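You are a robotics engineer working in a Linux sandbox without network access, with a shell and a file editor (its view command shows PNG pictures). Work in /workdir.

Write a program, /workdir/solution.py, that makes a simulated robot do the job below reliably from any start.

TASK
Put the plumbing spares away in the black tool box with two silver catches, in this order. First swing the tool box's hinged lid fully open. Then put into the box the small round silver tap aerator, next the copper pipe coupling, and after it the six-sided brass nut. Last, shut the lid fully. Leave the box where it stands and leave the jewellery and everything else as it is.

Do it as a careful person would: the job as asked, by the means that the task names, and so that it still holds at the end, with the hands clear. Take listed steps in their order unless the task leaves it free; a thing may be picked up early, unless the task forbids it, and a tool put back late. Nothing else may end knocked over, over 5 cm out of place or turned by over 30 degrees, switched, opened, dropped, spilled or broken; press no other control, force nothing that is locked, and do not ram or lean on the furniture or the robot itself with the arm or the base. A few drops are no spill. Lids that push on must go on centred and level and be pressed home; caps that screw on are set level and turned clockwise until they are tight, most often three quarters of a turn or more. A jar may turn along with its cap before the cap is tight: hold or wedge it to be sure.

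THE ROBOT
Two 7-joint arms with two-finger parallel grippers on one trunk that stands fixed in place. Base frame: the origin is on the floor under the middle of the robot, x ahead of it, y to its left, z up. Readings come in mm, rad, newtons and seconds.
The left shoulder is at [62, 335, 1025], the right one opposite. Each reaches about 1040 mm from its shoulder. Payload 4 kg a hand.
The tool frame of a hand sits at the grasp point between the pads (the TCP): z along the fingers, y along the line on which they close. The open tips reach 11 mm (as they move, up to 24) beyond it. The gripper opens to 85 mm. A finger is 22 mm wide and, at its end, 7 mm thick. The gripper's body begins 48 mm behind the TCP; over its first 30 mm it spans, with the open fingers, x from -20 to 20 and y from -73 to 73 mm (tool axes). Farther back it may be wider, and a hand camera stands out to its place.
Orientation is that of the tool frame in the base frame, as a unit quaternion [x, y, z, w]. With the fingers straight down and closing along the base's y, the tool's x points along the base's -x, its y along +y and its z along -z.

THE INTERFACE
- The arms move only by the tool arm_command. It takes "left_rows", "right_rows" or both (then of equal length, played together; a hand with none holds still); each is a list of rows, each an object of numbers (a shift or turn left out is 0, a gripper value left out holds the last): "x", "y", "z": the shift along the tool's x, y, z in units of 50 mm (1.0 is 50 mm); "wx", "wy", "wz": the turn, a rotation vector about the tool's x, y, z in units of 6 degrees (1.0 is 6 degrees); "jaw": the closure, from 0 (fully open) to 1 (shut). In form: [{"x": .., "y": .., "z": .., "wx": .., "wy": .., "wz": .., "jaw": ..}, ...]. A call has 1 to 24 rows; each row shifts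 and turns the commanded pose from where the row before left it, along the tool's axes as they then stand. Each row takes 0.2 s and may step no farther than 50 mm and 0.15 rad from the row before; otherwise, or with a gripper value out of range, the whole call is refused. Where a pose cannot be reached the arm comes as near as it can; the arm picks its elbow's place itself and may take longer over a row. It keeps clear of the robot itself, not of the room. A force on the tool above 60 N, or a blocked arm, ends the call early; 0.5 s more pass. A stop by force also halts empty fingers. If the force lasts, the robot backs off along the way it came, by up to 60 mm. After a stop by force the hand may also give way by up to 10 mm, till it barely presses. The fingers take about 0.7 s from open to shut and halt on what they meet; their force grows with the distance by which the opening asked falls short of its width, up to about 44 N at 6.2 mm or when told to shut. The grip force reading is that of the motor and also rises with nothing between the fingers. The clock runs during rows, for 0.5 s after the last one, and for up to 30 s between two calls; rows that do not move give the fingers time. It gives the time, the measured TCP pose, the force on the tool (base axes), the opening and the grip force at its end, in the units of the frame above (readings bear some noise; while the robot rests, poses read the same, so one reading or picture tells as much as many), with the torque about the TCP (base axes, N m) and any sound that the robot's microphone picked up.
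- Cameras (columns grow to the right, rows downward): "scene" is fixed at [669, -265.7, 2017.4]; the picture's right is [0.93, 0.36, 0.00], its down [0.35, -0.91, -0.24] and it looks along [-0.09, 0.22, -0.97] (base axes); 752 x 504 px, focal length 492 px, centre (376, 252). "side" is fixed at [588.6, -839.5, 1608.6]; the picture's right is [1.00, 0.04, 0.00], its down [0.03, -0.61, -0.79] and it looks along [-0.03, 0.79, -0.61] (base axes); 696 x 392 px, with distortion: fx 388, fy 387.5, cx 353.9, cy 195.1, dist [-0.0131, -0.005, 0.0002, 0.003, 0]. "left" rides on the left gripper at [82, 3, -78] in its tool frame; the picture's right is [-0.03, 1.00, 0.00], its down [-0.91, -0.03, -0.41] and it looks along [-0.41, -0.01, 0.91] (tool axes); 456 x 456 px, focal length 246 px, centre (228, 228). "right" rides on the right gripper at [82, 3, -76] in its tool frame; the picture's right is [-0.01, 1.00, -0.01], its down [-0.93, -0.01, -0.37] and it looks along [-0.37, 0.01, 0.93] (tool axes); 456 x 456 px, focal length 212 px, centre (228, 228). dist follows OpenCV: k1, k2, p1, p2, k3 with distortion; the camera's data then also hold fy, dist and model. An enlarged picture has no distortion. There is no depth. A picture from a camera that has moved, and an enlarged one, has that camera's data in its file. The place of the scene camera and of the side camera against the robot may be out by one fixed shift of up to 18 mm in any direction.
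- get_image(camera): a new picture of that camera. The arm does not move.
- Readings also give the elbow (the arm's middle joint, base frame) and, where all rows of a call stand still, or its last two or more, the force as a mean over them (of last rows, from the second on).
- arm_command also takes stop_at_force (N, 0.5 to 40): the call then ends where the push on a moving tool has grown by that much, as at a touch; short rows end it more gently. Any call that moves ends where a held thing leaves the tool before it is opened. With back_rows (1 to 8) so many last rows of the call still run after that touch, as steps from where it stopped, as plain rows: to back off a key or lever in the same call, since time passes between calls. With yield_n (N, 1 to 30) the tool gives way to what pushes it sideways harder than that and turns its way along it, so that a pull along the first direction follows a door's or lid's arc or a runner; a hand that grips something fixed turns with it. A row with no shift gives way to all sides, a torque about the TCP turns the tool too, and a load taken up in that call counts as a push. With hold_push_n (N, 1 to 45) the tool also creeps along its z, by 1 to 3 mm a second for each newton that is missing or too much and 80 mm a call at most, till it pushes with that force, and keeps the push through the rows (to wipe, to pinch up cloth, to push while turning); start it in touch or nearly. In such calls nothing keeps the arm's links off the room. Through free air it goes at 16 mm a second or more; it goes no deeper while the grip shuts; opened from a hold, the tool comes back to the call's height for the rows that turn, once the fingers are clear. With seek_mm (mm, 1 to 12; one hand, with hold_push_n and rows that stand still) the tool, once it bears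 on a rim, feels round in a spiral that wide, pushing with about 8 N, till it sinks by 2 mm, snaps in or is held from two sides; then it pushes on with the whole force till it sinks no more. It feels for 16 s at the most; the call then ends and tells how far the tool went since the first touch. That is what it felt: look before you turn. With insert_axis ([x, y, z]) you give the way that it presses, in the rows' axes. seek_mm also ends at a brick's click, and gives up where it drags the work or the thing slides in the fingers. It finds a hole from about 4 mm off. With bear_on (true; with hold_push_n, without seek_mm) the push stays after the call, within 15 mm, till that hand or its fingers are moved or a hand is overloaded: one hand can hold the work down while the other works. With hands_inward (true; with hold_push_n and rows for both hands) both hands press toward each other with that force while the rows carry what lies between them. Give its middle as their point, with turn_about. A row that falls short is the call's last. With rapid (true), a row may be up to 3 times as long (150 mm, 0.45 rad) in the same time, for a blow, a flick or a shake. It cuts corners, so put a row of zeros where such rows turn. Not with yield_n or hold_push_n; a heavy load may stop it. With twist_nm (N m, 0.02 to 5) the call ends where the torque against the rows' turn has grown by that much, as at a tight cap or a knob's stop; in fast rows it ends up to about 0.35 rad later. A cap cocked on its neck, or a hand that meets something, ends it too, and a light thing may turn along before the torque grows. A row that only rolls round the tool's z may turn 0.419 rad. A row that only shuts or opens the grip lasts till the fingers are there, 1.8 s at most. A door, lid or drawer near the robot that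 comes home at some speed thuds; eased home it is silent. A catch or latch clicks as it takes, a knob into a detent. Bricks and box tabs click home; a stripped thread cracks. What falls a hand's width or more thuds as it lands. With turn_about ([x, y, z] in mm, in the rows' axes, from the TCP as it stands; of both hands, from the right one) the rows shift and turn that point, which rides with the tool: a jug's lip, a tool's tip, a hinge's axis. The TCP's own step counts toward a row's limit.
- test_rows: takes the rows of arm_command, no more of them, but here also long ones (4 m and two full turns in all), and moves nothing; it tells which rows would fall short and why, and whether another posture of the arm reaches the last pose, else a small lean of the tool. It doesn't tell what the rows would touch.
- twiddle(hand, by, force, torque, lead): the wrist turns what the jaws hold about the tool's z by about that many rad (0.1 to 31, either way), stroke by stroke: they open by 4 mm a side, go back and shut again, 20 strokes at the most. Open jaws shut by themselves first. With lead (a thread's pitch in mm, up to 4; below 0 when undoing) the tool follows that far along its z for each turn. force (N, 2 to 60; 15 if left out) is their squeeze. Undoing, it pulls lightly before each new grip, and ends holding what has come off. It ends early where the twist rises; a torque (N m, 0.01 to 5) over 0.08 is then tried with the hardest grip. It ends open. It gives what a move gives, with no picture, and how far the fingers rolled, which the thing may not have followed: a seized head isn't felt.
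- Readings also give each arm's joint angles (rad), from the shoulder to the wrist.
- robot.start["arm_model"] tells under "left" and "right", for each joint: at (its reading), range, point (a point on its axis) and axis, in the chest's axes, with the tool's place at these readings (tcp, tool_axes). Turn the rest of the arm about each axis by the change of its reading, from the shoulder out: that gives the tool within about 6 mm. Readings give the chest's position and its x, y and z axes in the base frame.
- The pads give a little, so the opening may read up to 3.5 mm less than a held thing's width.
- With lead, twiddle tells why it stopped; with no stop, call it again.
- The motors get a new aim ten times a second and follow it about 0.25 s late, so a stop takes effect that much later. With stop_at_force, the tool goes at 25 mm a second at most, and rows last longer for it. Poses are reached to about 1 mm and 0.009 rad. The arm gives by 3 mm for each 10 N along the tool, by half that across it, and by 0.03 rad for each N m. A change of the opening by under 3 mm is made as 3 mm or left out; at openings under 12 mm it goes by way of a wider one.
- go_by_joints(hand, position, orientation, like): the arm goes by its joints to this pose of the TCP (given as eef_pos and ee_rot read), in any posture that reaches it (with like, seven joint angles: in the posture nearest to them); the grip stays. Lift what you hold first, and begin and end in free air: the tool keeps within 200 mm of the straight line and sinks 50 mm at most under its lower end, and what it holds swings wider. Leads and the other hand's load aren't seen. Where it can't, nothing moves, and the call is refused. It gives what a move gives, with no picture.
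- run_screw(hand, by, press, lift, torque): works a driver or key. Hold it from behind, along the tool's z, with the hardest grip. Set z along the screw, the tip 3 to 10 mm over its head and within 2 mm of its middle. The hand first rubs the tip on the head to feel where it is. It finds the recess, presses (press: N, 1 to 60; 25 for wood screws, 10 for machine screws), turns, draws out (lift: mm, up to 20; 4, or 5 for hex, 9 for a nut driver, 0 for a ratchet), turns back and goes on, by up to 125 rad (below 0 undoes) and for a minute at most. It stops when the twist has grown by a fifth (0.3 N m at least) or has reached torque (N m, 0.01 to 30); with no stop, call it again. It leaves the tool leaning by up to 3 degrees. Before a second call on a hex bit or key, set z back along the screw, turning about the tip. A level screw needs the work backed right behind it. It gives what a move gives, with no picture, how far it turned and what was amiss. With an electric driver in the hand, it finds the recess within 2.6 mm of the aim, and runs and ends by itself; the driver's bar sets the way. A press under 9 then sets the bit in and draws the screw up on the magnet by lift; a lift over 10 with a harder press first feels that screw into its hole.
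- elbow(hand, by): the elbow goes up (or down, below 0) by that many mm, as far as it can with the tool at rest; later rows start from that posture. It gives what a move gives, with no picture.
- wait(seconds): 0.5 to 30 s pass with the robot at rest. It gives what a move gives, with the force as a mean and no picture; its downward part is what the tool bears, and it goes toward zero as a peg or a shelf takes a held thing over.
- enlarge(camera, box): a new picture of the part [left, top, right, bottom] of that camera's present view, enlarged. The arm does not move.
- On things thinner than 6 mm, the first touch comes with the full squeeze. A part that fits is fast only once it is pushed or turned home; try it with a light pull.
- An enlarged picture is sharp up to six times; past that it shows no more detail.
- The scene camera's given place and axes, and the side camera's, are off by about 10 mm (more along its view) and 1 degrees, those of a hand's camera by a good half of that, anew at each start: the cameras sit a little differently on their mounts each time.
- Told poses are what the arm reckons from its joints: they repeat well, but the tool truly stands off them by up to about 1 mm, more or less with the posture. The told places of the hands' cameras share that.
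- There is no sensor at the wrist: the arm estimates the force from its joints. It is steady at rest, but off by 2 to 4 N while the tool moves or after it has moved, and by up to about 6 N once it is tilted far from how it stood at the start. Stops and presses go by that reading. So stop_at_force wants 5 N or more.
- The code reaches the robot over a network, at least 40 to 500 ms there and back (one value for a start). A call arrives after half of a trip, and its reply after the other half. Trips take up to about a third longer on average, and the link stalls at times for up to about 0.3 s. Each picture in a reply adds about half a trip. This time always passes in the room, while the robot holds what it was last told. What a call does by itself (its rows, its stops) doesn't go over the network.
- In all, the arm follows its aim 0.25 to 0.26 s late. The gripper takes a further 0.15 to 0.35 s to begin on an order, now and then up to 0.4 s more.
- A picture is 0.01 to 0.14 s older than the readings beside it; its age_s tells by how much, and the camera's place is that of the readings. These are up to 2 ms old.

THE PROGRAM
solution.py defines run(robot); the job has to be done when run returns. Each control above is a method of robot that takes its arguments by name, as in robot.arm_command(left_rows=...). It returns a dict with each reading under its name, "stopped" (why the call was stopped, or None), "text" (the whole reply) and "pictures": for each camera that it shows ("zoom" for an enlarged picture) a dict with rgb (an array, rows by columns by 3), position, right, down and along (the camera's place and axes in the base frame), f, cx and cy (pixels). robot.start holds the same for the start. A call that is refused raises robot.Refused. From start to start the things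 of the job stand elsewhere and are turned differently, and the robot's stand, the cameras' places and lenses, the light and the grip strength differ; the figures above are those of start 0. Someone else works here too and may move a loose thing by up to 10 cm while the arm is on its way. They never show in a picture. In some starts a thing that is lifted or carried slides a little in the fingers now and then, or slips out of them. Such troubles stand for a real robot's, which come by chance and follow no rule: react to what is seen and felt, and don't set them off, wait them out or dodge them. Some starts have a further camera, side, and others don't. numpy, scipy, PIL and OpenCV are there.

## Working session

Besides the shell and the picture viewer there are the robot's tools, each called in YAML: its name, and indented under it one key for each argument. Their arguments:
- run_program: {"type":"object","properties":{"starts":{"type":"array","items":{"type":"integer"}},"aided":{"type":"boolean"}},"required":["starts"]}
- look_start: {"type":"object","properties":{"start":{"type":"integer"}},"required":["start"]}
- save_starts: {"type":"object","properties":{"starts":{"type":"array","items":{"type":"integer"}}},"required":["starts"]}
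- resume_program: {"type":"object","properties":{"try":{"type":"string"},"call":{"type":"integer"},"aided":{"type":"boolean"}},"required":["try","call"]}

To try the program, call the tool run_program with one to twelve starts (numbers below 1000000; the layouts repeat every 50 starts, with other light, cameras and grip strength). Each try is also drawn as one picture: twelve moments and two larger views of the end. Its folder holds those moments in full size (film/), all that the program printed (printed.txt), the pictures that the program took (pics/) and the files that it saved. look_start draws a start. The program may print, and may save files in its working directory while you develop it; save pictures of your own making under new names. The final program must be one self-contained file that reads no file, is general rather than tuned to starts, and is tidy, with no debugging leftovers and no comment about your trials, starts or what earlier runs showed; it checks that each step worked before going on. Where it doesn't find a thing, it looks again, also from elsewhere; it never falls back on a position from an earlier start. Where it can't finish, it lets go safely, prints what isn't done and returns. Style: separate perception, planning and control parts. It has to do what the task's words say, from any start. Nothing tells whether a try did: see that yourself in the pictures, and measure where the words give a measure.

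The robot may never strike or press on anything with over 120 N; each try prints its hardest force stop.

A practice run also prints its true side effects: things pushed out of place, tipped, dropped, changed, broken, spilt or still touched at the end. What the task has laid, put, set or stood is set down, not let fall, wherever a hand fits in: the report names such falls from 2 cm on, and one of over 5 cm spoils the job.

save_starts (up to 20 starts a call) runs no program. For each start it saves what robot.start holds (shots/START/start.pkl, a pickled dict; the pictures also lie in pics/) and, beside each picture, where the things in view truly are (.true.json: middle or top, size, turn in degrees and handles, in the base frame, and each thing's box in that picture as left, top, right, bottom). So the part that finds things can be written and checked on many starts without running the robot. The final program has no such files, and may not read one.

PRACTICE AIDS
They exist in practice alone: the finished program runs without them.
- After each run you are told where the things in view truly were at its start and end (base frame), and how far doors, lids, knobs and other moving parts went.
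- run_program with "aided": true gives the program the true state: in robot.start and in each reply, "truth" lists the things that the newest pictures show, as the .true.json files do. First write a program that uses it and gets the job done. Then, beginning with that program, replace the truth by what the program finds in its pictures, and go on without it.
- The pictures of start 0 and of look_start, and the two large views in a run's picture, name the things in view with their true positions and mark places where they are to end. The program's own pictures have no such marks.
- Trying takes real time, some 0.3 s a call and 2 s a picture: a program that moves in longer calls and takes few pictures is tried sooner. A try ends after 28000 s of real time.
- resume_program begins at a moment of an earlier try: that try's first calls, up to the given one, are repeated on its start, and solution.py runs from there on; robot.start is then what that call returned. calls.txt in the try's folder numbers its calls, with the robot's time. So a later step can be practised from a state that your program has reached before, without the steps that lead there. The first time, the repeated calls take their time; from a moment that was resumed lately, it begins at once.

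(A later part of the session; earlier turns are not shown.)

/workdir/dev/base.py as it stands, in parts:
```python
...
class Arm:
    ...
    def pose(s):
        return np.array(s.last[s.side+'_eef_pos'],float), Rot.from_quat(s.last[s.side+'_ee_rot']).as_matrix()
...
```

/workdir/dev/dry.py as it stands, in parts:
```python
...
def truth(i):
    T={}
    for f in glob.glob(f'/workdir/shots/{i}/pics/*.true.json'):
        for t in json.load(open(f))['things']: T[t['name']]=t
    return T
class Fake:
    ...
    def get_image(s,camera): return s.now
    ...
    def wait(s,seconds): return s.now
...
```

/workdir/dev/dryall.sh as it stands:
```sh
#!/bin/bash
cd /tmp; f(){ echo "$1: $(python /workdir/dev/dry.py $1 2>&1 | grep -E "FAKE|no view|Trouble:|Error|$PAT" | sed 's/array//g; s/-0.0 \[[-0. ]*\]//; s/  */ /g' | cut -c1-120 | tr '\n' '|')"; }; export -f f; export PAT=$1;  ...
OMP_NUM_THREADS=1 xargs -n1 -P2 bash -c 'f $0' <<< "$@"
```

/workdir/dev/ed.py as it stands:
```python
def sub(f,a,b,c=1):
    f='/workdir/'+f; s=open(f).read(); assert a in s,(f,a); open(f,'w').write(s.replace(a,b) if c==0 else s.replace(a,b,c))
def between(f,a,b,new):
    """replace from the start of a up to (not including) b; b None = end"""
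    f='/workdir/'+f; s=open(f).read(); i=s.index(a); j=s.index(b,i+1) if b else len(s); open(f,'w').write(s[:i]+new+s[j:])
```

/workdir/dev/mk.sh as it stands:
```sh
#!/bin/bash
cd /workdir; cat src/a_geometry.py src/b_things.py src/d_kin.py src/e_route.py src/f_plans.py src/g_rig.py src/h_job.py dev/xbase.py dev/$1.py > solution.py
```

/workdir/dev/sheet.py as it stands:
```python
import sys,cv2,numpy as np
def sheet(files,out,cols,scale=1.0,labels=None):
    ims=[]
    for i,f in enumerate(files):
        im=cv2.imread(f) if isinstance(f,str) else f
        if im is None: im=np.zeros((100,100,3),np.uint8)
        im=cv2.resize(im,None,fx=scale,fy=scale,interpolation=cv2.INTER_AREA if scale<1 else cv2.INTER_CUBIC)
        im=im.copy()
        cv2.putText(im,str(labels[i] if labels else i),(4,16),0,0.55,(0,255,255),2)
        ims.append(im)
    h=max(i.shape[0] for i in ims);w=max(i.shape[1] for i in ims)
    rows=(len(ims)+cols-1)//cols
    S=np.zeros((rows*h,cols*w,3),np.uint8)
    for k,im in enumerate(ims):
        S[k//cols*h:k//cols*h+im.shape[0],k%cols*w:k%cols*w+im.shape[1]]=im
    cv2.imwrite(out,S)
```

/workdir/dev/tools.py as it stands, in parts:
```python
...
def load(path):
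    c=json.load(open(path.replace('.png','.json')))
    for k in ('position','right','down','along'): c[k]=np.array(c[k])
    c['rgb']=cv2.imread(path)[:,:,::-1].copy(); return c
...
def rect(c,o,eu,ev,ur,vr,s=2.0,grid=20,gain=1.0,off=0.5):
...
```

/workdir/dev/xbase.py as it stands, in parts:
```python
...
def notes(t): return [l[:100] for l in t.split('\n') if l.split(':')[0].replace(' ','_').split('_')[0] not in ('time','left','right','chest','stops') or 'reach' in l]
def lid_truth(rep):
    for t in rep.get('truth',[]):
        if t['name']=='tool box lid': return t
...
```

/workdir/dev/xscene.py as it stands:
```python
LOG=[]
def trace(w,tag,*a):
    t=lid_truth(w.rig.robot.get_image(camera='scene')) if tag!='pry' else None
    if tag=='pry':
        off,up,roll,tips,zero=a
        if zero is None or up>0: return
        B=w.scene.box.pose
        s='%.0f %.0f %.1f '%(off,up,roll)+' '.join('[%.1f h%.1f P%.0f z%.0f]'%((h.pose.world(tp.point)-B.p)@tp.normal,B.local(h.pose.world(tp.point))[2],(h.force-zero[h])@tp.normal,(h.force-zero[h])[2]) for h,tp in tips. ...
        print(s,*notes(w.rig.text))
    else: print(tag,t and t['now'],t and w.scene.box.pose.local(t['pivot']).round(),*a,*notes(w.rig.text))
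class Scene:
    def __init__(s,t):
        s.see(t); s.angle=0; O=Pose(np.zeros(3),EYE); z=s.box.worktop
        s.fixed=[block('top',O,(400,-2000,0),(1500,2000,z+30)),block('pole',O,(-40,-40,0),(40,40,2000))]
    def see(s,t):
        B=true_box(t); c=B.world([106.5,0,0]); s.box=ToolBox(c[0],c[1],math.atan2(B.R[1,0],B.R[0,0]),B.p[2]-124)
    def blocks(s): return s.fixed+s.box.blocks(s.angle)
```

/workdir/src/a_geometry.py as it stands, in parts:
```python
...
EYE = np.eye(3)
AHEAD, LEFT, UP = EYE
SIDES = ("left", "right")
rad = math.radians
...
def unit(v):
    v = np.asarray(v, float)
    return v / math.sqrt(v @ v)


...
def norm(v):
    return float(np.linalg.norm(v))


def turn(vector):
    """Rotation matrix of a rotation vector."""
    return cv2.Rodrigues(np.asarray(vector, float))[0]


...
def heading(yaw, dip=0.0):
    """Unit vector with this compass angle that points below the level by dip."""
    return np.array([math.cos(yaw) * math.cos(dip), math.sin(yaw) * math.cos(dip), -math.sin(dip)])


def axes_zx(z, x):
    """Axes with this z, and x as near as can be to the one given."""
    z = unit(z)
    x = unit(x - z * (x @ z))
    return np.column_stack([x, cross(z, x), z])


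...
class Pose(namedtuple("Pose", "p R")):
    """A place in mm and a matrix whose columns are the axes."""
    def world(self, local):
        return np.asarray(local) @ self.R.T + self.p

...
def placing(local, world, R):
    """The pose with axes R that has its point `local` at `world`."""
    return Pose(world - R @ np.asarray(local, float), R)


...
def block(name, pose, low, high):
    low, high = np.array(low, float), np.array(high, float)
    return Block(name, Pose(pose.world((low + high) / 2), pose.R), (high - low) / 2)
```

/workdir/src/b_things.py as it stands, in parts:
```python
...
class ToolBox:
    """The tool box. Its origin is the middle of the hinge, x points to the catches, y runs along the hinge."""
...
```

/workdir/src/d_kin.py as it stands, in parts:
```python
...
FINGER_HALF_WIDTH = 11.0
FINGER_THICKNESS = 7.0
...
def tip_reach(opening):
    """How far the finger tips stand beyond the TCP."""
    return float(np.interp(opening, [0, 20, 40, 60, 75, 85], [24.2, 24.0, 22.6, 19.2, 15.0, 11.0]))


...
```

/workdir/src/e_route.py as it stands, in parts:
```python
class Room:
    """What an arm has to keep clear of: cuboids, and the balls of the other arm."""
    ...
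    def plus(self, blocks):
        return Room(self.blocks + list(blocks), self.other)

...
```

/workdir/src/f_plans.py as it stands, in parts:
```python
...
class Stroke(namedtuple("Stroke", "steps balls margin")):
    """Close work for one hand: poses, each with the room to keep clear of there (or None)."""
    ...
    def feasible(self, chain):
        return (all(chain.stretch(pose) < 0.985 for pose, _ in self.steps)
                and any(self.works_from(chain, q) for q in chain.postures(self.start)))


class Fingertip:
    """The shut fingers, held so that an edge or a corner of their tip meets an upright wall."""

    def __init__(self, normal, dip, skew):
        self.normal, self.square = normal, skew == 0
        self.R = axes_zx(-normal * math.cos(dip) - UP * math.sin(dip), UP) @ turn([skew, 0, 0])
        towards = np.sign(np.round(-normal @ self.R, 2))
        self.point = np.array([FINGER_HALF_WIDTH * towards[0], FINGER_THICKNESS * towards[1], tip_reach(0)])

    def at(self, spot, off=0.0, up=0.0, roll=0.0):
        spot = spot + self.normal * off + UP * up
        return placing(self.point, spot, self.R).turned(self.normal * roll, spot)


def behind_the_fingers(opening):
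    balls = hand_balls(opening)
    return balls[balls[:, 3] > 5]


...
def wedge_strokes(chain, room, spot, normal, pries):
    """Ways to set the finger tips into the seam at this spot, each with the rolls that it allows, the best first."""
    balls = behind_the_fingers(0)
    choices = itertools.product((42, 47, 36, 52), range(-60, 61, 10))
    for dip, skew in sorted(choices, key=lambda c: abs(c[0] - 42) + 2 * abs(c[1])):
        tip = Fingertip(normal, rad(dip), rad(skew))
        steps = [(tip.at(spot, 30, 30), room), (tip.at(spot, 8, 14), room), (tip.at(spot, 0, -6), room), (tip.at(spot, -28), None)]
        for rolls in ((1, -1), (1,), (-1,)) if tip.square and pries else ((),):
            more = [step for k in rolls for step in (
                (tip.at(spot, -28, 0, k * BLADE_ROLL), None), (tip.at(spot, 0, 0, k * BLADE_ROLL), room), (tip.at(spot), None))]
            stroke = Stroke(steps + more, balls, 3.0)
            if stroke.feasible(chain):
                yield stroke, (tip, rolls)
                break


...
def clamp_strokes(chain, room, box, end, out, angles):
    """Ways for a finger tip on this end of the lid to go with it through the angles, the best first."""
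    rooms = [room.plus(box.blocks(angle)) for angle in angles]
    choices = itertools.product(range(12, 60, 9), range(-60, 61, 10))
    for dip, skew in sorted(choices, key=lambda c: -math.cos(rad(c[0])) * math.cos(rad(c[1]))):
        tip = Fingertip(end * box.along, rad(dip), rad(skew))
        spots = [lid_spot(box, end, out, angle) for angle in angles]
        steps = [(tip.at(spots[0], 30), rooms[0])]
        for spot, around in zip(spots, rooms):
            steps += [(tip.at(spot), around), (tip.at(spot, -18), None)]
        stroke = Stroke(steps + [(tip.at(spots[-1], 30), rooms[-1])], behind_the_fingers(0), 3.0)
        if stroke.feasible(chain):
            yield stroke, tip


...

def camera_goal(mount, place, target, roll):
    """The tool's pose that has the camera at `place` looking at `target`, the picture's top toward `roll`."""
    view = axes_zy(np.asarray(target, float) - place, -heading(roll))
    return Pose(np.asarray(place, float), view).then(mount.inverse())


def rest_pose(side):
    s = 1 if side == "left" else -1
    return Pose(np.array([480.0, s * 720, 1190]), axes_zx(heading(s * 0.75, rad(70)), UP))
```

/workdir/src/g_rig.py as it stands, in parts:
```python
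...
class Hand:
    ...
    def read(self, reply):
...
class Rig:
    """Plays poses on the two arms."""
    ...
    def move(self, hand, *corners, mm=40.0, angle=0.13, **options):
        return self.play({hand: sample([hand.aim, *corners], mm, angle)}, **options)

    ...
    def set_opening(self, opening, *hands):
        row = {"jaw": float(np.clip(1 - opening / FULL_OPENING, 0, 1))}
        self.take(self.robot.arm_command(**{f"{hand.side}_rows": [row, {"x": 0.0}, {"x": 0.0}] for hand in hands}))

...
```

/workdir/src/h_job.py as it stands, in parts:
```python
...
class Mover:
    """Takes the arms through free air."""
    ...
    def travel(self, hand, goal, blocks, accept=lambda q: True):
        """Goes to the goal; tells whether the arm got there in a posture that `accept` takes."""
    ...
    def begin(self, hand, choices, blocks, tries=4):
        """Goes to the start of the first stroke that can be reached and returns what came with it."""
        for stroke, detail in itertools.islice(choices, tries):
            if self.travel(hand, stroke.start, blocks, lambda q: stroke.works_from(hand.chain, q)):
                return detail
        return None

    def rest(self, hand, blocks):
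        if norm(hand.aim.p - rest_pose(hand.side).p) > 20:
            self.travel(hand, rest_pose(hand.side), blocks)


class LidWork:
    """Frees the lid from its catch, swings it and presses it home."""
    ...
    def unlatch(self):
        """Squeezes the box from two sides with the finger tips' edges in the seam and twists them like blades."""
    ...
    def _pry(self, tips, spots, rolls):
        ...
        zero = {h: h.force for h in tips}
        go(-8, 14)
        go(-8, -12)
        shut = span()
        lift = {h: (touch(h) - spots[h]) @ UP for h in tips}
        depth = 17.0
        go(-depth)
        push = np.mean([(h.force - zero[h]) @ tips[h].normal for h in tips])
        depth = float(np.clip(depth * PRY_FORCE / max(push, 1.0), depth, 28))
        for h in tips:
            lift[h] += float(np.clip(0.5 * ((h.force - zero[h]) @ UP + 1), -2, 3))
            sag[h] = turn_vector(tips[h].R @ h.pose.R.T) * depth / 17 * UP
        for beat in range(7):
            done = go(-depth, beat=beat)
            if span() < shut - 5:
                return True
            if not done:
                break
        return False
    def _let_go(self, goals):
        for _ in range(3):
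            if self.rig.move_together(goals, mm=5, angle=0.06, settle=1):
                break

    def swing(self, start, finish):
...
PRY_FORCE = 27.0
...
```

run_program:
  starts: [10,6]
  aided: true

```text
start 10: the program ran to its end; ended at 146 s after 52 calls; force stops 1, the hardest at 66 N; side effects: none; picture: runs/034_start10/film.png
truly, at the start (base frame, mm): tool box lid middle [682.0, 195.0, 976.0], turned to -0.0 degrees (shut 0.0, open 105.0); scaled tap aerator middle [716.0, -56.0, 819.0], turned 157.0 degrees; copper coupling middle [588.0, -35.0, 819.0], turned 39.0 degrees; brass union nut middle [810.0, -275.0, 816.0], turned 106.0 degrees
truly, at the end (base frame, mm): tool box lid middle [682.0, 198.0, 980.0], turned to 2.3 degrees (shut 0.0, open 105.0); scaled tap aerator middle [716.0, -56.0, 819.0], turned 157.0 degrees; copper coupling middle [588.0, -35.0, 819.0], turned 39.0 degrees; brass union nut middle [810.0, -275.0, 816.0], turned 106.0 degrees; towel warmer door middle [666.0, -943.0, 1008.0], turned to -0.0 degrees (shut 0.0, open 110.0); travel soap case lid middle [615.0, -740.0, 842.0], turned to -0.0 degrees (shut 0.0, open 110.0); weekly pill box Sunday lid middle [584.0, -595.0, 831.0], turned to -0.0 degrees (shut 0.0, open 110.0); travel soap case middle [615.0, -740.0, 824.0], turned -77.0 degrees; weekly pill box Saturday lid middle [589.0, -570.0, 831.0], turned to -0.0 degrees (shut 0.0, open 110.0); weekly pill box Friday lid middle [595.0, -544.0, 831.0], turned to -0.0 degrees (shut 0.0, open 110.0); weekly pill box Thursday lid middle [600.0, -519.0, 831.0], turned to -0.0 degrees (shut 0.0, open 110.0); weekly pill box Wednesday lid middle [607.0, -494.0, 838.0], turned to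 19.7 degrees (shut 0.0, open 110.0); weekly pill box middle [602.0, -519.0, 819.0], turned -102.0 degrees
truly, parts that move: tool box lid turns from 0 (shut) to 105 (open) degrees: -0 at the start, -0 to 105 on the way, 2.3 at the end; weekly pill box Tuesday lid turns from 0 (shut) to 110 (open) degrees: 18.3 at the start, -0 to 18.3 on the way, -0 at the end; weekly pill box Wednesday lid turns from 0 (shut) to 110 (open) degrees: 19.7 at the start, 16.5 to 19.7 on the way, 19.7 at the end; weekly pill box Monday lid turns from 0 (shut) to 110 (open) degrees: -0 at the start, -0 to 13.8 on the way, 13.8 at the end; weekly pill box Thursday lid turns from 0 (shut) to 110 (open) degrees: -0 at the start, -0 to -0 on the way, -0 at the end; weekly pill box Sunday lid turns from 0 (shut) to 110 (open) degrees: 19.8 at the start, 19.8 to 19.8 on the way, 19.8 at the end; weekly pill box Friday lid turns from 0 (shut) to 110 (open) degrees: -0 at the start, -0 to -0 on the way, -0 at the end; weekly pill box Saturday lid turns from 0 (shut) to 110 (open) degrees: 20 at the start, 20 to 20 on the way, 20 at the end
wedge -0.0 [0. 0. 0.] [211.  65.  -1.] [([-0.0, -0.74, -0.67], (1, -1)), ([0.0, 0.74, -0.67], ())]
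-8 -12 0.0 [209.7 h-0.9 P8 z19] [-2.6 h-1.6 P14 z15]
-17 0 0.0 [209.6 h-0.8 P17 z3] [-2.7 h-1.4 P24 z5]
-22 0 0.0 [209.9 h-0.7 P25 z0] [-3.3 h-1.4 P28 z3]
-22 0 1.0 [206.8 h6.1 P23 z8] [-3.9 h-1.5 P27 z2]
-22 0 2.0 [204.8 h5.2 P20 z6] [-4.1 h-1.5 P26 z2]
UNLATCH True
gripped 2.2 [0. 0. 0.] left 22.1 [ 0.   -0.77 -0.64]
swung 104.3 [0. 0. 0.] 22.1 [ 2.01 -1.19 -1.12]
free 105.0 [0. 0. 0.]
gripped 105.0 [0. 0. 0.] right 22.1 [ 0.   -0.77 -0.64]
swung 1.6 [ 2. -1.  0.] 22.4 [-3.05 -8.67  4.95]
free 2.3 [ 2. -1.  0.]

start 6: the program ran to its end; ended at 135 s after 47 calls; force stops 0; side effects: none; picture: runs/034_start6/film.png
truly, at the start (base frame, mm): tool box lid middle [703.0, 101.0, 973.0], turned to -0.0 degrees (shut 0.0, open 105.0); scaled tap aerator middle [684.0, -215.0, 816.0], turned 62.0 degrees; copper coupling middle [771.0, -149.0, 816.0], turned 180.0 degrees; brass union nut middle [875.0, -377.0, 813.0], turned 64.0 degrees
truly, at the end (base frame, mm): tool box lid middle [702.0, 96.0, 978.0], turned to 2.3 degrees (shut 0.0, open 105.0); scaled tap aerator middle [684.0, -215.0, 816.0], turned 62.0 degrees; copper coupling middle [771.0, -149.0, 816.0], turned 180.0 degrees; brass union nut middle [875.0, -377.0, 813.0], turned 64.0 degrees; weekly pill box Sunday lid middle [604.0, -687.0, 828.0], turned to -0.0 degrees (shut 0.0, open 110.0); weekly pill box Saturday lid middle [610.0, -662.0, 828.0], turned to -0.0 degrees (shut 0.0, open 110.0); weekly pill box Friday lid middle [617.0, -636.0, 828.0], turned to -0.0 degrees (shut 0.0, open 110.0); travel soap case lid middle [629.0, -833.0, 839.0], turned to -0.0 degrees (shut 0.0, open 110.0); weekly pill box Thursday lid middle [623.0, -611.0, 828.0], turned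 to -0.0 degrees (shut 0.0, open 110.0); weekly pill box Wednesday lid middle [629.0, -586.0, 828.0], turned to -0.0 degrees (shut 0.0, open 110.0); towel warmer door middle [672.0, -1037.0, 1005.0], turned to 0.0 degrees (shut 0.0, open 110.0); weekly pill box middle [625.0, -612.0, 816.0], turned -104.0 degrees; travel soap case middle [629.0, -833.0, 821.0], turned -79.0 degrees; weekly pill box Tuesday lid middle [637.0, -561.0, 834.0], turned to 16.4 degrees (shut 0.0, open 110.0); weekly pill box Monday lid middle [642.0, -536.0, 828.0], turned to -0.0 degrees (shut 0.0, open 110.0)
truly, parts that move: tool box lid turns from 0 (shut) to 105 (open) degrees: -0 at the start, -0 to 105 on the way, 2.3 at the end; weekly pill box Friday lid turns from 0 (shut) to 110 (open) degrees: 18.4 at the start, -0 to 18.4 on the way, -0 at the end; weekly pill box Thursday lid turns from 0 (shut) to 110 (open) degrees: 13.3 at the start, 13.3 to 13.3 on the way, 13.3 at the end; weekly pill box Tuesday lid turns from 0 (shut) to 110 (open) degrees: 16.4 at the start, 16.4 to 16.4 on the way, 16.4 at the end; weekly pill box Monday lid turns from 0 (shut) to 110 (open) degrees: -0 at the start, -0 to -0 on the way, -0 at the end; weekly pill box Saturday lid turns from 0 (shut) to 110 (open) degrees: -0 at the start, -0 to -0 on the way, -0 at the end; weekly pill box Wednesday lid turns from 0 (shut) to 110 (open) degrees: -0 at the start, -0 to -0 on the way, -0 at the end; weekly pill box Sunday lid turns from 0 (shut) to 110 (open) degrees: -0 at the start, -0 to -0 on the way, -0 at the end
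wedge -0.0 [0. 0. 0.] [  2. -65.  -1.] [([0.06, -0.74, -0.67], ()), ([-0.06, 0.74, -0.67], (1, -1))]
-8 -12 0.0 [-3.1 h-0.9 P8 z13] [209.2 h-0.7 P10 z17]
-17 0 0.0 [-2.8 h-1.0 P18 z-0] [209.3 h-0.7 P19 z4]
-25 0 0.0 [-2.8 h-1.1 P29 z0] [209.0 h-0.4 P28 z2]
-25 0 1.0 [-3.1 h-1.0 P29 z1] [206.6 h6.7 P26 z10]
-25 0 2.0 [-4.3 h-0.9 P28 z1] [204.5 h4.6 P23 z6]
UNLATCH True
gripped 2.4 [0. 0. 0.] left 22.1 [ 0.    0.77 -0.64]
swung 104.7 [0. 0. 0.] 22.1 [ 1.41 -4.82  0.4 ]
free 105.0 [0. 0. 0.]
gripped 104.7 [-1.  0.  0.] left 22.1 [ 0.    0.77 -0.64]
swung 1.8 [4. 1. 0.] 22.4 [-2.16  5.27  4.55]
free 2.3 [ 5. -0.  0.]
```

```bash
cd /workdir/runs/034_start10 && cat calls.txt | awk '{printf "%s|",$0}' | cut -c1-1800; ls film
```

```text
1 5.4 s arm_command|2 8.2 s arm_command|3 13.7 s arm_command|4 17.3 s arm_command|5 19.5 s arm_command|6 20.8 s elbow|7 25.4 s arm_command|8 26.8 s elbow|9 31.8 s arm_command|10 31.9 s get_image|11 33.6 s arm_command|12 35.4 s arm_command|13 37.6 s arm_command|14 40.6 s arm_command|15 43.0 s arm_command|16 44.8 s arm_command|17 47.4 s arm_command|18 50.0 s arm_command|19 51.7 s arm_command|20 53.5 s arm_command|21 53.6 s get_image|22 58.9 s arm_command|23 60.7 s arm_command|24 66.1 s arm_command|25 68.0 s elbow|26 70.0 s arm_command|27 71.8 s arm_command|28 71.9 s get_image|29 77.4 s arm_command|30 82.2 s arm_command|31 82.3 s get_image|32 84.2 s arm_command|33 86.8 s arm_command|34 86.9 s get_image|35 89.1 s elbow|36 95.4 s arm_command|37 100.4 s arm_command|38 102.5 s arm_command|39 105.8 s arm_command|40 108.6 s elbow|41 113.0 s arm_command|42 115.0 s arm_command|43 117.0 s arm_command|44 117.1 s get_image|45 122.6 s arm_command|46 128.0 s arm_command|47 128.1 s get_image|48 131.0 s arm_command|49 133.7 s arm_command|50 133.8 s get_image|51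 140.8 s arm_command|52 146.4 s arm_command|
00_0s.png
01_14s.png
02_32s.png
03_38s.png
04_54s.png
05_66s.png
06_77s.png
07_87s.png
08_109s.png
09_117s.png
10_134s.png
11_146s.png
```

View /workdir/runs/034_start10/film.png

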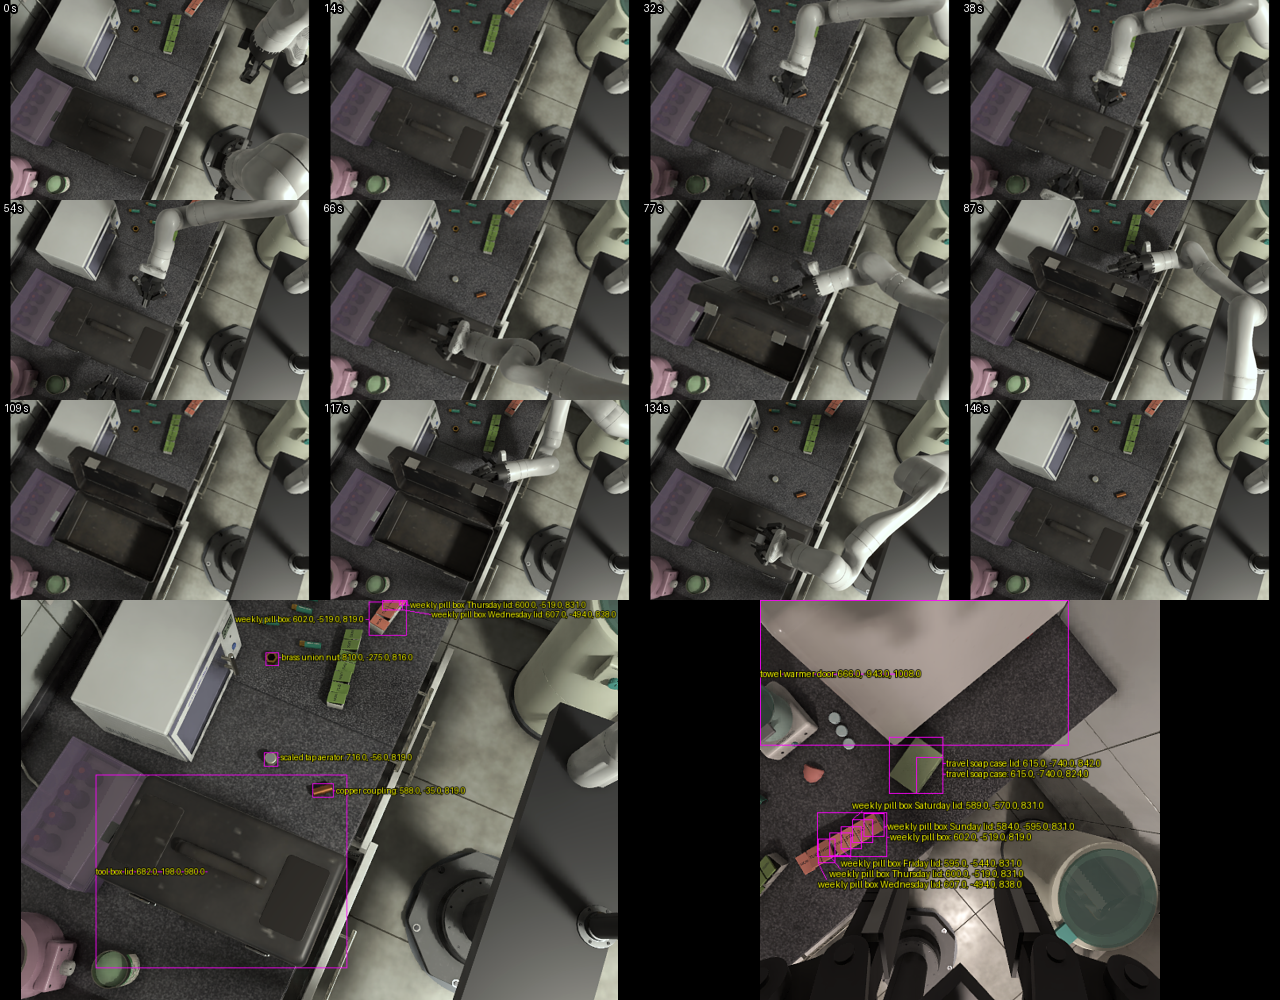

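```bash
cd /workdir/dev && python - <<'EOF'
from dry import truth
import numpy as np, collections
np.set_printoptions(precision=0,suppress=True,linewidth=200)
A=collections.defaultdict(list)
for i in range(30):
    for k,t in truth(i).items(): A[k].append((i,t))
for k,v in A.items():
    if 'day lid' in k: continue
    c=np.array([t.get('centre',t.get('middle',t.get('top'))) for _,t in v]); 
    sz=np.array([t.get('size',[0,0,0]) for _,t in v])
    print(k[:34].ljust(34),len(v),c.min(0),c.max(0),np.median(sz,0))
print(A['towel warmer door'][0])
print([ (i,t) for i,t in A['UV steriliser'][:1]])
print([ (i,t) for i,t in A['UV steriliser door'][:1]])
EOF
```

```text
tool box lid                       30 [565. -33. 968.] [782. 361. 987.] [0. 0. 0.]
scaled tap aerator                 30 [ 475. -435.  811.] [847.  66. 830.] [26. 25. 20.]
copper coupling                    30 [ 467. -296.  811.] [866. 160. 829.] [40. 18. 18.]
brass union nut                    30 [ 506. -377.  808.] [895.  84. 826.] [28. 24. 13.]
weekly pill box                    2 [ 623. -453.  815.] [ 687. -451.  827.] [182.  36.  20.]Traceback (most recent call last):
  File "<stdin>", line 12, in <module>
IndexError: list index out of range
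```

```bash
cd /workdir/dev && python - <<'EOF'
from tools import *
from dry import truth
ims=[];lab=[]
N=('scaled tap aerator','copper coupling','brass union nut')
for i in range(30):
    L=[t['name'] for t in json.load(open(f'../shots/{i}/pics/000_scene.true.json'))['things']]
    miss=[n for n in N if n not in L]
    if miss: print(i,miss)
for i in (1,3,13,15,16,19,26,29,7,20,8,24):
    c=load(f'../shots/{i}/pics/000_scene.png'); T=truth(i); z=T['tool box lid']['pivot'][2]-124
    im=rect(c,np.array([0,0,z]),np.array([0,-1.,0]),np.array([-1.,0,0]),(-450,480),(-1050,-400),0.64,0,1.5)
    ims.append(im); lab.append(i)
sheet(ims,'../view/s.png',3,1,lab)
EOF
```

```text
(no output)
```

View /workdir/view/s.png

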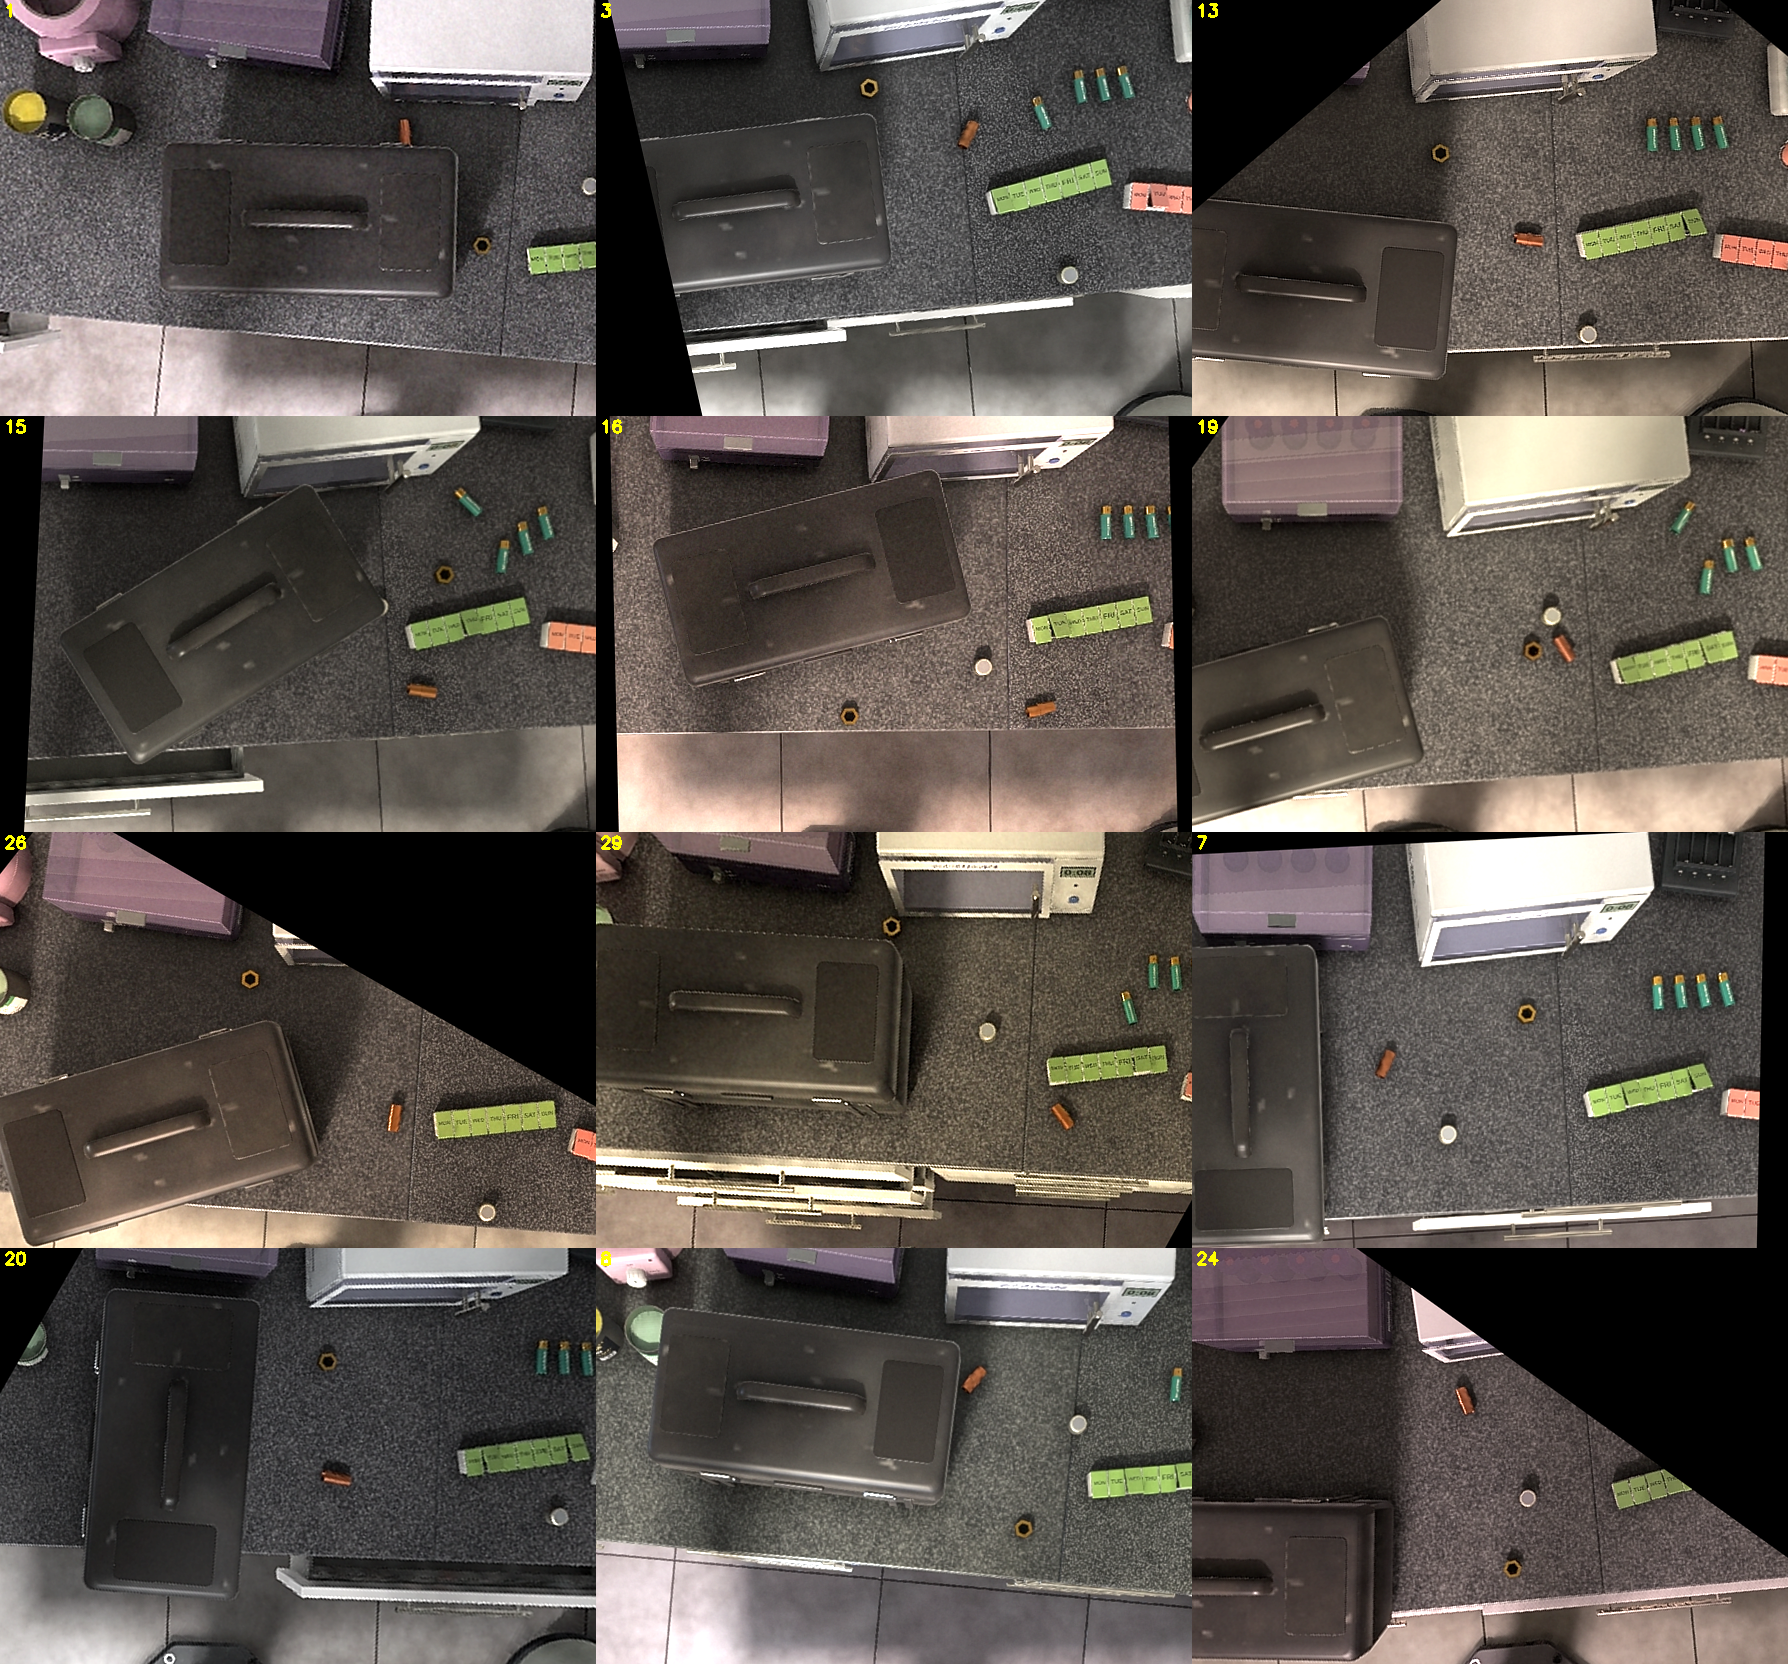

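```bash
cd /workdir/dev && python - <<'EOF'
from ed import *
sub('src/f_plans.py','''Pose(np.array([480.0, s * 720, 1190]), axes_zx(heading(s * 0.75, rad(70)), UP))''','''Pose(np.array([350.0, s * 640, 1250]), axes_zx(heading(s * 0.8, rad(82)), UP))''')
sub('src/f_plans.py','''def camera_goal(''','''def press_strokes(chain, room, box):
    """Ways to press on the top of the lid near its front with the shut fingers, the best first."""
    room = room.plus(box.blocks(box.AJAR))
    spots = [box.pose.world([out, s, box.LID_TOP]) for out in (175, 150) for s in (-120, -60, 0, 60, 120)]
    choices = [(spot, dip) for dip in (85, 70, 55) for spot in sorted(spots, key=lambda p: norm(p - chain.shoulder))]
    for spot, dip in choices:
        outward = unit((spot - chain.shoulder) * [1, 1, 0])
        tip = Fingertip(UP, outward * math.cos(rad(dip)) - UP * math.sin(rad(dip)))
        stroke = Stroke([(tip.at(spot, 45), room), (tip.at(spot), room), (tip.at(spot, -25), None)], behind_the_fingers(0), 3.0)
        if stroke.feasible(chain):
            yield stroke, (tip, spot)


def camera_goal(''')
between('src/f_plans.py','class Fingertip','    def at(','''class Fingertip:
    """The shut fingers, pointing so that an edge or a corner of their tip meets the face with this normal."""

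    def __init__(self, normal, pointing, skew=0.0):
        self.normal, self.square = normal, skew == 0
        self.R = axes_zx(pointing, UP) @ turn([skew, 0, 0])
        towards = np.sign(np.round(-normal @ self.R, 2))
        self.point = np.array([FINGER_HALF_WIDTH * towards[0], FINGER_THICKNESS * towards[1], tip_reach(0)])

    @classmethod
    def on_wall(cls, normal, dip, skew):
        return cls(normal, -normal * math.cos(dip) - UP * math.sin(dip), skew)

''')
sub('src/f_plans.py','Fingertip(normal, rad(dip), rad(skew))','Fingertip.on_wall(normal, rad(dip), rad(skew))')
sub('src/f_plans.py','Fingertip(end * box.along,','Fingertip.on_wall(end * box.along,')
sub('src/h_job.py','''

PRY_FORCE''','''
    def press_home(self):
        """Presses on the lid till its catch takes."""
        box, blocks = self.scene.box, self.scene.blocks()
        front = box.pose.world([box.FRONT, 0, 0])
        for hand in sorted(self.hands, key=lambda h: norm(h.chain.shoulder - front)):
            self.rig.set_opening(0, hand)
            chosen = self.mover.begin(hand, press_strokes(hand.chain, Room(self.scene.fixed), box), blocks)
            if chosen:
                tip, spot = chosen
                self.rig.move(hand, tip.at(spot, 14), mm=10, settle=3)
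                zero = hand.force
                for depth in (2, 7, 12, 17, 22):
                    self.rig.move(hand, tip.at(spot, -depth), mm=3, settle=3)
                    push = (hand.force - zero) @ UP
                    trace(self, 'press', depth, push, (hand.pose.world(tip.point) - spot).round(1))
                    if "click" in self.rig.text or push > 30:
                        break
                self._let_go({hand: tip.at(spot, 45)})
                return


PRY_FORCE''')
sub('dev/xbase.py','def lid_truth','''_take=Rig.take
def take(s,reply):
    if reply['stopped'] or ('out of reach' in reply['text'] and 'row 1' not in reply['text']):
        print('STOP',round(reply['time']),notes(reply['text']),[(np.round(reply[k+'_eef_pos']).tolist(),np.round(reply[k+'_ft_force']).tolist()) for k in SIDES])
    return _take(s,reply)
Rig.take=take
def lid_truth''')
s=open('xscene.py').read()
s=s.replace("block('pole',O,(-40,-40,0),(40,40,2000))]","block('pole',O,(-40,-40,0),(40,40,2000)),block('far',O,(540,-2000,0),(1500,-620,1240))]")
open('xscene.py','w').write(s)
open('e24.py','w').write(s+'''
VIEWS={'right':[((560,-430,1280),-15,72,0),((730,-400,1230),75,58,0),((620,-190,1310),15,72,0),((470,-120,1270),25,52,0),((600,50,1300),35,66,20)],
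 'left':[((660,600,1240),-70,52,0),((610,420,1300),15,72,0),((470,330,1270),-20,52,0),((610,200,1320),-10,70,0),((610,-50,1280),-40,64,-20)]}
def view_pose(p,yaw,dip,roll): return placing((82,0,-78),np.array(p,float),axes_zx(heading(rad(yaw),rad(dip)),UP)@turn([0,0,rad(roll)]))
def survey(rig,mover,robot,blocks,name,pick=slice(None)):
    shots=[]
    for h in rig.hands.values(): mover.rest(h,blocks)
    r=robot.get_image(camera='scene'); shots.append(dict(side='scene',pic=r['pictures']['scene'],truth=r.get('truth'),qs={k:h.q for k,h in rig.hands.items()}))
    for h in rig.hands.values():
        for place,*v in VIEWS[h.side][pick]:
            if mover.travel(h,view_pose(place,*v),blocks):
                rig.wait()
                r=robot.get_image(camera=h.side); shots.append(dict(side=h.side,pic=r['pictures'].get(h.side),tool=tuple(h.pose),opening=h.opening,truth=r.get('truth'),qs={k:h.q for k,h in rig.hands.items()}))
            else: print('no view',h.side,place)
        mover.rest(h,blocks)
    pickle.dump(dict(start=robot.start,shots=shots),open(name+'.pkl','wb'))
def run(robot):
    rig=Rig(robot); mover=Mover(rig); sc=Scene(lid_truth(robot.start))
    survey(rig,mover,robot,sc.fixed+[block('top',Pose(np.zeros(3),EYE),(380,-2000,0),(1500,2000,1050))],'shut')
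    w=LidWork(rig,mover,sc)
    ok=w.unlatch(); print('UNLATCH',ok)
    if not ok and not hasattr(robot,'calls'): return
    sc.see(lid_truth(robot.get_image(camera='scene'))); sc.angle=ToolBox.AJAR
    w.swing(ToolBox.AJAR,ToolBox.OPEN); sc.angle=ToolBox.OPEN
    for h in rig.hands.values(): mover.rest(h,sc.blocks())
    rig.set_opening(85,*rig.hands.values())
    survey(rig,mover,robot,sc.blocks(),'open',slice(1,None))
    w.swing(ToolBox.OPEN,0); sc.angle=0
    w.press_home()
    for h in rig.hands.values(): mover.rest(h,sc.blocks())
''')
sub('dev/e24.py',"if zero is None or up>0: return","if zero is None or roll<1: return")
EOF
./mk.sh e24; cd /tmp; time /workdir/dev/dryall.sh 'STOP' $(seq 0 29) | cut -c1-220
```

```text
0: FAKE: out of reach left [ 0.46 0.05 0.03 1.04 -0. 2.04 2.58]|STOP 0 ['left hand out of reach'] [([323.0, 192.0, 1282.0], [0.0, 0.0, 0.0]), ([359.0, -115.0, 1259.0], [0.0, 0.0, 0.0])|FAKE: out of reach left [ 0.46 0.05
1: no view left (660, 600, 1240)|no view left (470, 330, 1270)|no view right (730, -400, 1230)|no view right (470, -120, 1270)|no view left (470, 330, 1270)|no view right (730, -400, 1230)|no view right (470, -120, 1270)
3: no view left (660, 600, 1240)|no view left (470, 330, 1270)|no view right (730, -400, 1230)|no view right (470, -120, 1270)|no view left (470, 330, 1270)|no view right (730, -400, 1230)|no view right (470, -120, 1270)
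2: no view left (660, 600, 1240)|no view left (470, 330, 1270)|no view right (730, -400, 1230)|no view right (470, -120, 1270)|no view left (470, 330, 1270)|no view right (730, -400, 1230)|no view right (470, -120, 1270)
5: no view left (660, 600, 1240)|no view left (470, 330, 1270)|no view right (730, -400, 1230)|no view right (470, -120, 1270)|no view left (470, 330, 1270)|no view right (730, -400, 1230)|no view right (470, -120, 1270)
4: no view left (660, 600, 1240)|no view left (470, 330, 1270)|no view right (730, -400, 1230)|no view right (470, -120, 1270)|no view left (470, 330, 1270)|no view right (730, -400, 1230)|no view right (470, -120, 1270)
7: no view left (660, 600, 1240)|no view left (470, 330, 1270)|no view right (730, -400, 1230)|no view right (470, -120, 1270)|no view left (470, 330, 1270)|no view right (730, -400, 1230)|no view right (470, -120, 1270)
8: no view left (660, 600, 1240)|no view left (470, 330, 1270)|no view right (730, -400, 1230)|no view right (470, -120, 1270)|no view left (470, 330, 1270)|no view right (730, -400, 1230)|no view right (470, -120, 1270)
6: no view left (660, 600, 1240)|no view left (470, 330, 1270)|no view right (730, -400, 1230)|no view right (470, -120, 1270)|no view left (470, 330, 1270)|no view right (730, -400, 1230)|no view right (470, -120, 1270)
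9: FAKE: out of reach right [ 0.7 0.35 0.02 0.75 -0.01 2.05 2.34]|STOP 0 ['right hand out of reach'] [([350.0, 640.0, 1250.0], [0.0, 0.0, 0.0]), ([374.0, -45.0, 1255.0], [0.0, 0.0, 0.0])|FAKE: out of reach right [ 0.7 0.
11: no view left (660, 600, 1240)|no view left (470, 330, 1270)|no view right (730, -400, 1230)|no view right (470, -120, 1270)|no view left (470, 330, 1270)|no view right (730, -400, 1230)|no view right (470, -120, 1270
10: no view left (660, 600, 1240)|no view left (470, 330, 1270)|no view right (730, -400, 1230)|no view right (470, -120, 1270)|no view left (470, 330, 1270)|no view right (730, -400, 1230)|no view right (470, -120, 1270
12: no view left (660, 600, 1240)|no view left (470, 330, 1270)|no view right (730, -400, 1230)|no view right (470, -120, 1270)|no view left (470, 330, 1270)|no view right (730, -400, 1230)|no view right (470, -120, 1270
13: no view left (660, 600, 1240)|no view left (470, 330, 1270)|no view right (730, -400, 1230)|no view right (470, -120, 1270)|no view left (470, 330, 1270)|no view right (730, -400, 1230)|no view right (470, -120, 1270
14: no view left (660, 600, 1240)|no view left (470, 330, 1270)|no view right (730, -400, 1230)|no view right (470, -120, 1270)|no view left (470, 330, 1270)|no view right (730, -400, 1230)|no view right (470, -120, 1270
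15: no view left (660, 600, 1240)|no view left (470, 330, 1270)|no view right (730, -400, 1230)|no view right (470, -120, 1270)|no view left (470, 330, 1270)|no view right (730, -400, 1230)|no view right (470, -120, 1270
16: no view left (660, 600, 1240)|no view left (470, 330, 1270)|no view right (730, -400, 1230)|no view right (470, -120, 1270)|no view left (470, 330, 1270)|no view right (730, -400, 1230)|no view right (470, -120, 1270
17: no view left (660, 600, 1240)|no view left (470, 330, 1270)|no view right (730, -400, 1230)|no view right (470, -120, 1270)|no view left (470, 330, 1270)|no view right (730, -400, 1230)|no view right (470, -120, 1270
18: no view left (660, 600, 1240)|no view left (470, 330, 1270)|no view right (730, -400, 1230)|no view right (470, -120, 1270)|no view left (470, 330, 1270)|no view right (730, -400, 1230)|no view right (470, -120, 1270
19: FAKE: out of reach left [ 0.63 -0.02 0.23 1.11 0.01 2.04 2.63]|STOP 0 ['left hand out of reach'] [([308.0, 216.0, 1282.0], [0.0, 0.0, 0.0]), ([369.0, -76.0, 1253.0], [0.0, 0.0, 0.0])]|FAKE: out of reach left [ 0.63 -
21: no view left (660, 600, 1240)|no view left (470, 330, 1270)|no view right (730, -400, 1230)|no view right (470, -120, 1270)|no view left (470, 330, 1270)|no view right (730, -400, 1230)|no view right (470, -120, 1270
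22: FAKE: out of reach left [ 1.53 -0.11 0.97 1.15 0.11 2.04 2.51]|STOP 0 ['left hand out of reach'] [([303.0, 223.0, 1279.0], [0.0, 0.0, 0.0]), ([372.0, -59.0, 1259.0], [0.0, 0.0, 0.0])]|FAKE: out of reach left [ 1.53 -
20: no view left (660, 600, 1240)|no view left (470, 330, 1270)|no view right (730, -400, 1230)|no view right (470, -120, 1270)|no view left (470, 330, 1270)|no view right (730, -400, 1230)|no view right (470, -120, 1270
24: no view left (660, 600, 1240)|no view left (470, 330, 1270)|no view right (730, -400, 1230)|no view right (470, -120, 1270)|no view left (470, 330, 1270)|no view right (730, -400, 1230)|no view right (470, -120, 1270
23: no view left (660, 600, 1240)|no view left (470, 330, 1270)|no view right (730, -400, 1230)|no view right (470, -120, 1270)|no view left (470, 330, 1270)|no view right (730, -400, 1230)|no view right (470, -120, 1270
25: no view left (660, 600, 1240)|no view left (470, 330, 1270)|no view right (730, -400, 1230)|no view right (470, -120, 1270)|no view left (470, 330, 1270)|no view right (730, -400, 1230)|no view right (470, -120, 1270
26: no view left (660, 600, 1240)|no view left (470, 330, 1270)|no view right (730, -400, 1230)|no view right (470, -120, 1270)|no view left (470, 330, 1270)|no view right (730, -400, 1230)|no view right (470, -120, 1270
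27: no view left (660, 600, 1240)|no view left (470, 330, 1270)|no view right (730, -400, 1230)|no view right (470, -120, 1270)|no view left (470, 330, 1270)|no view right (730, -400, 1230)|no view right (470, -120, 1270
28: no view left (660, 600, 1240)|no view left (470, 330, 1270)|no view right (730, -400, 1230)|no view right (470, -120, 1270)|no view left (470, 330, 1270)|no view right (730, -400, 1230)|no view right (470, -120, 1270
29: no view left (660, 600, 1240)|no view left (470, 330, 1270)|no view right (730, -400, 1230)|no view right (470, -120, 1270)|no view left (470, 330, 1270)|no view right (730, -400, 1230)|no view right (470, -120, 1270
real	2m15.867s
user	4m22.064s
sys	0m1.121s
```

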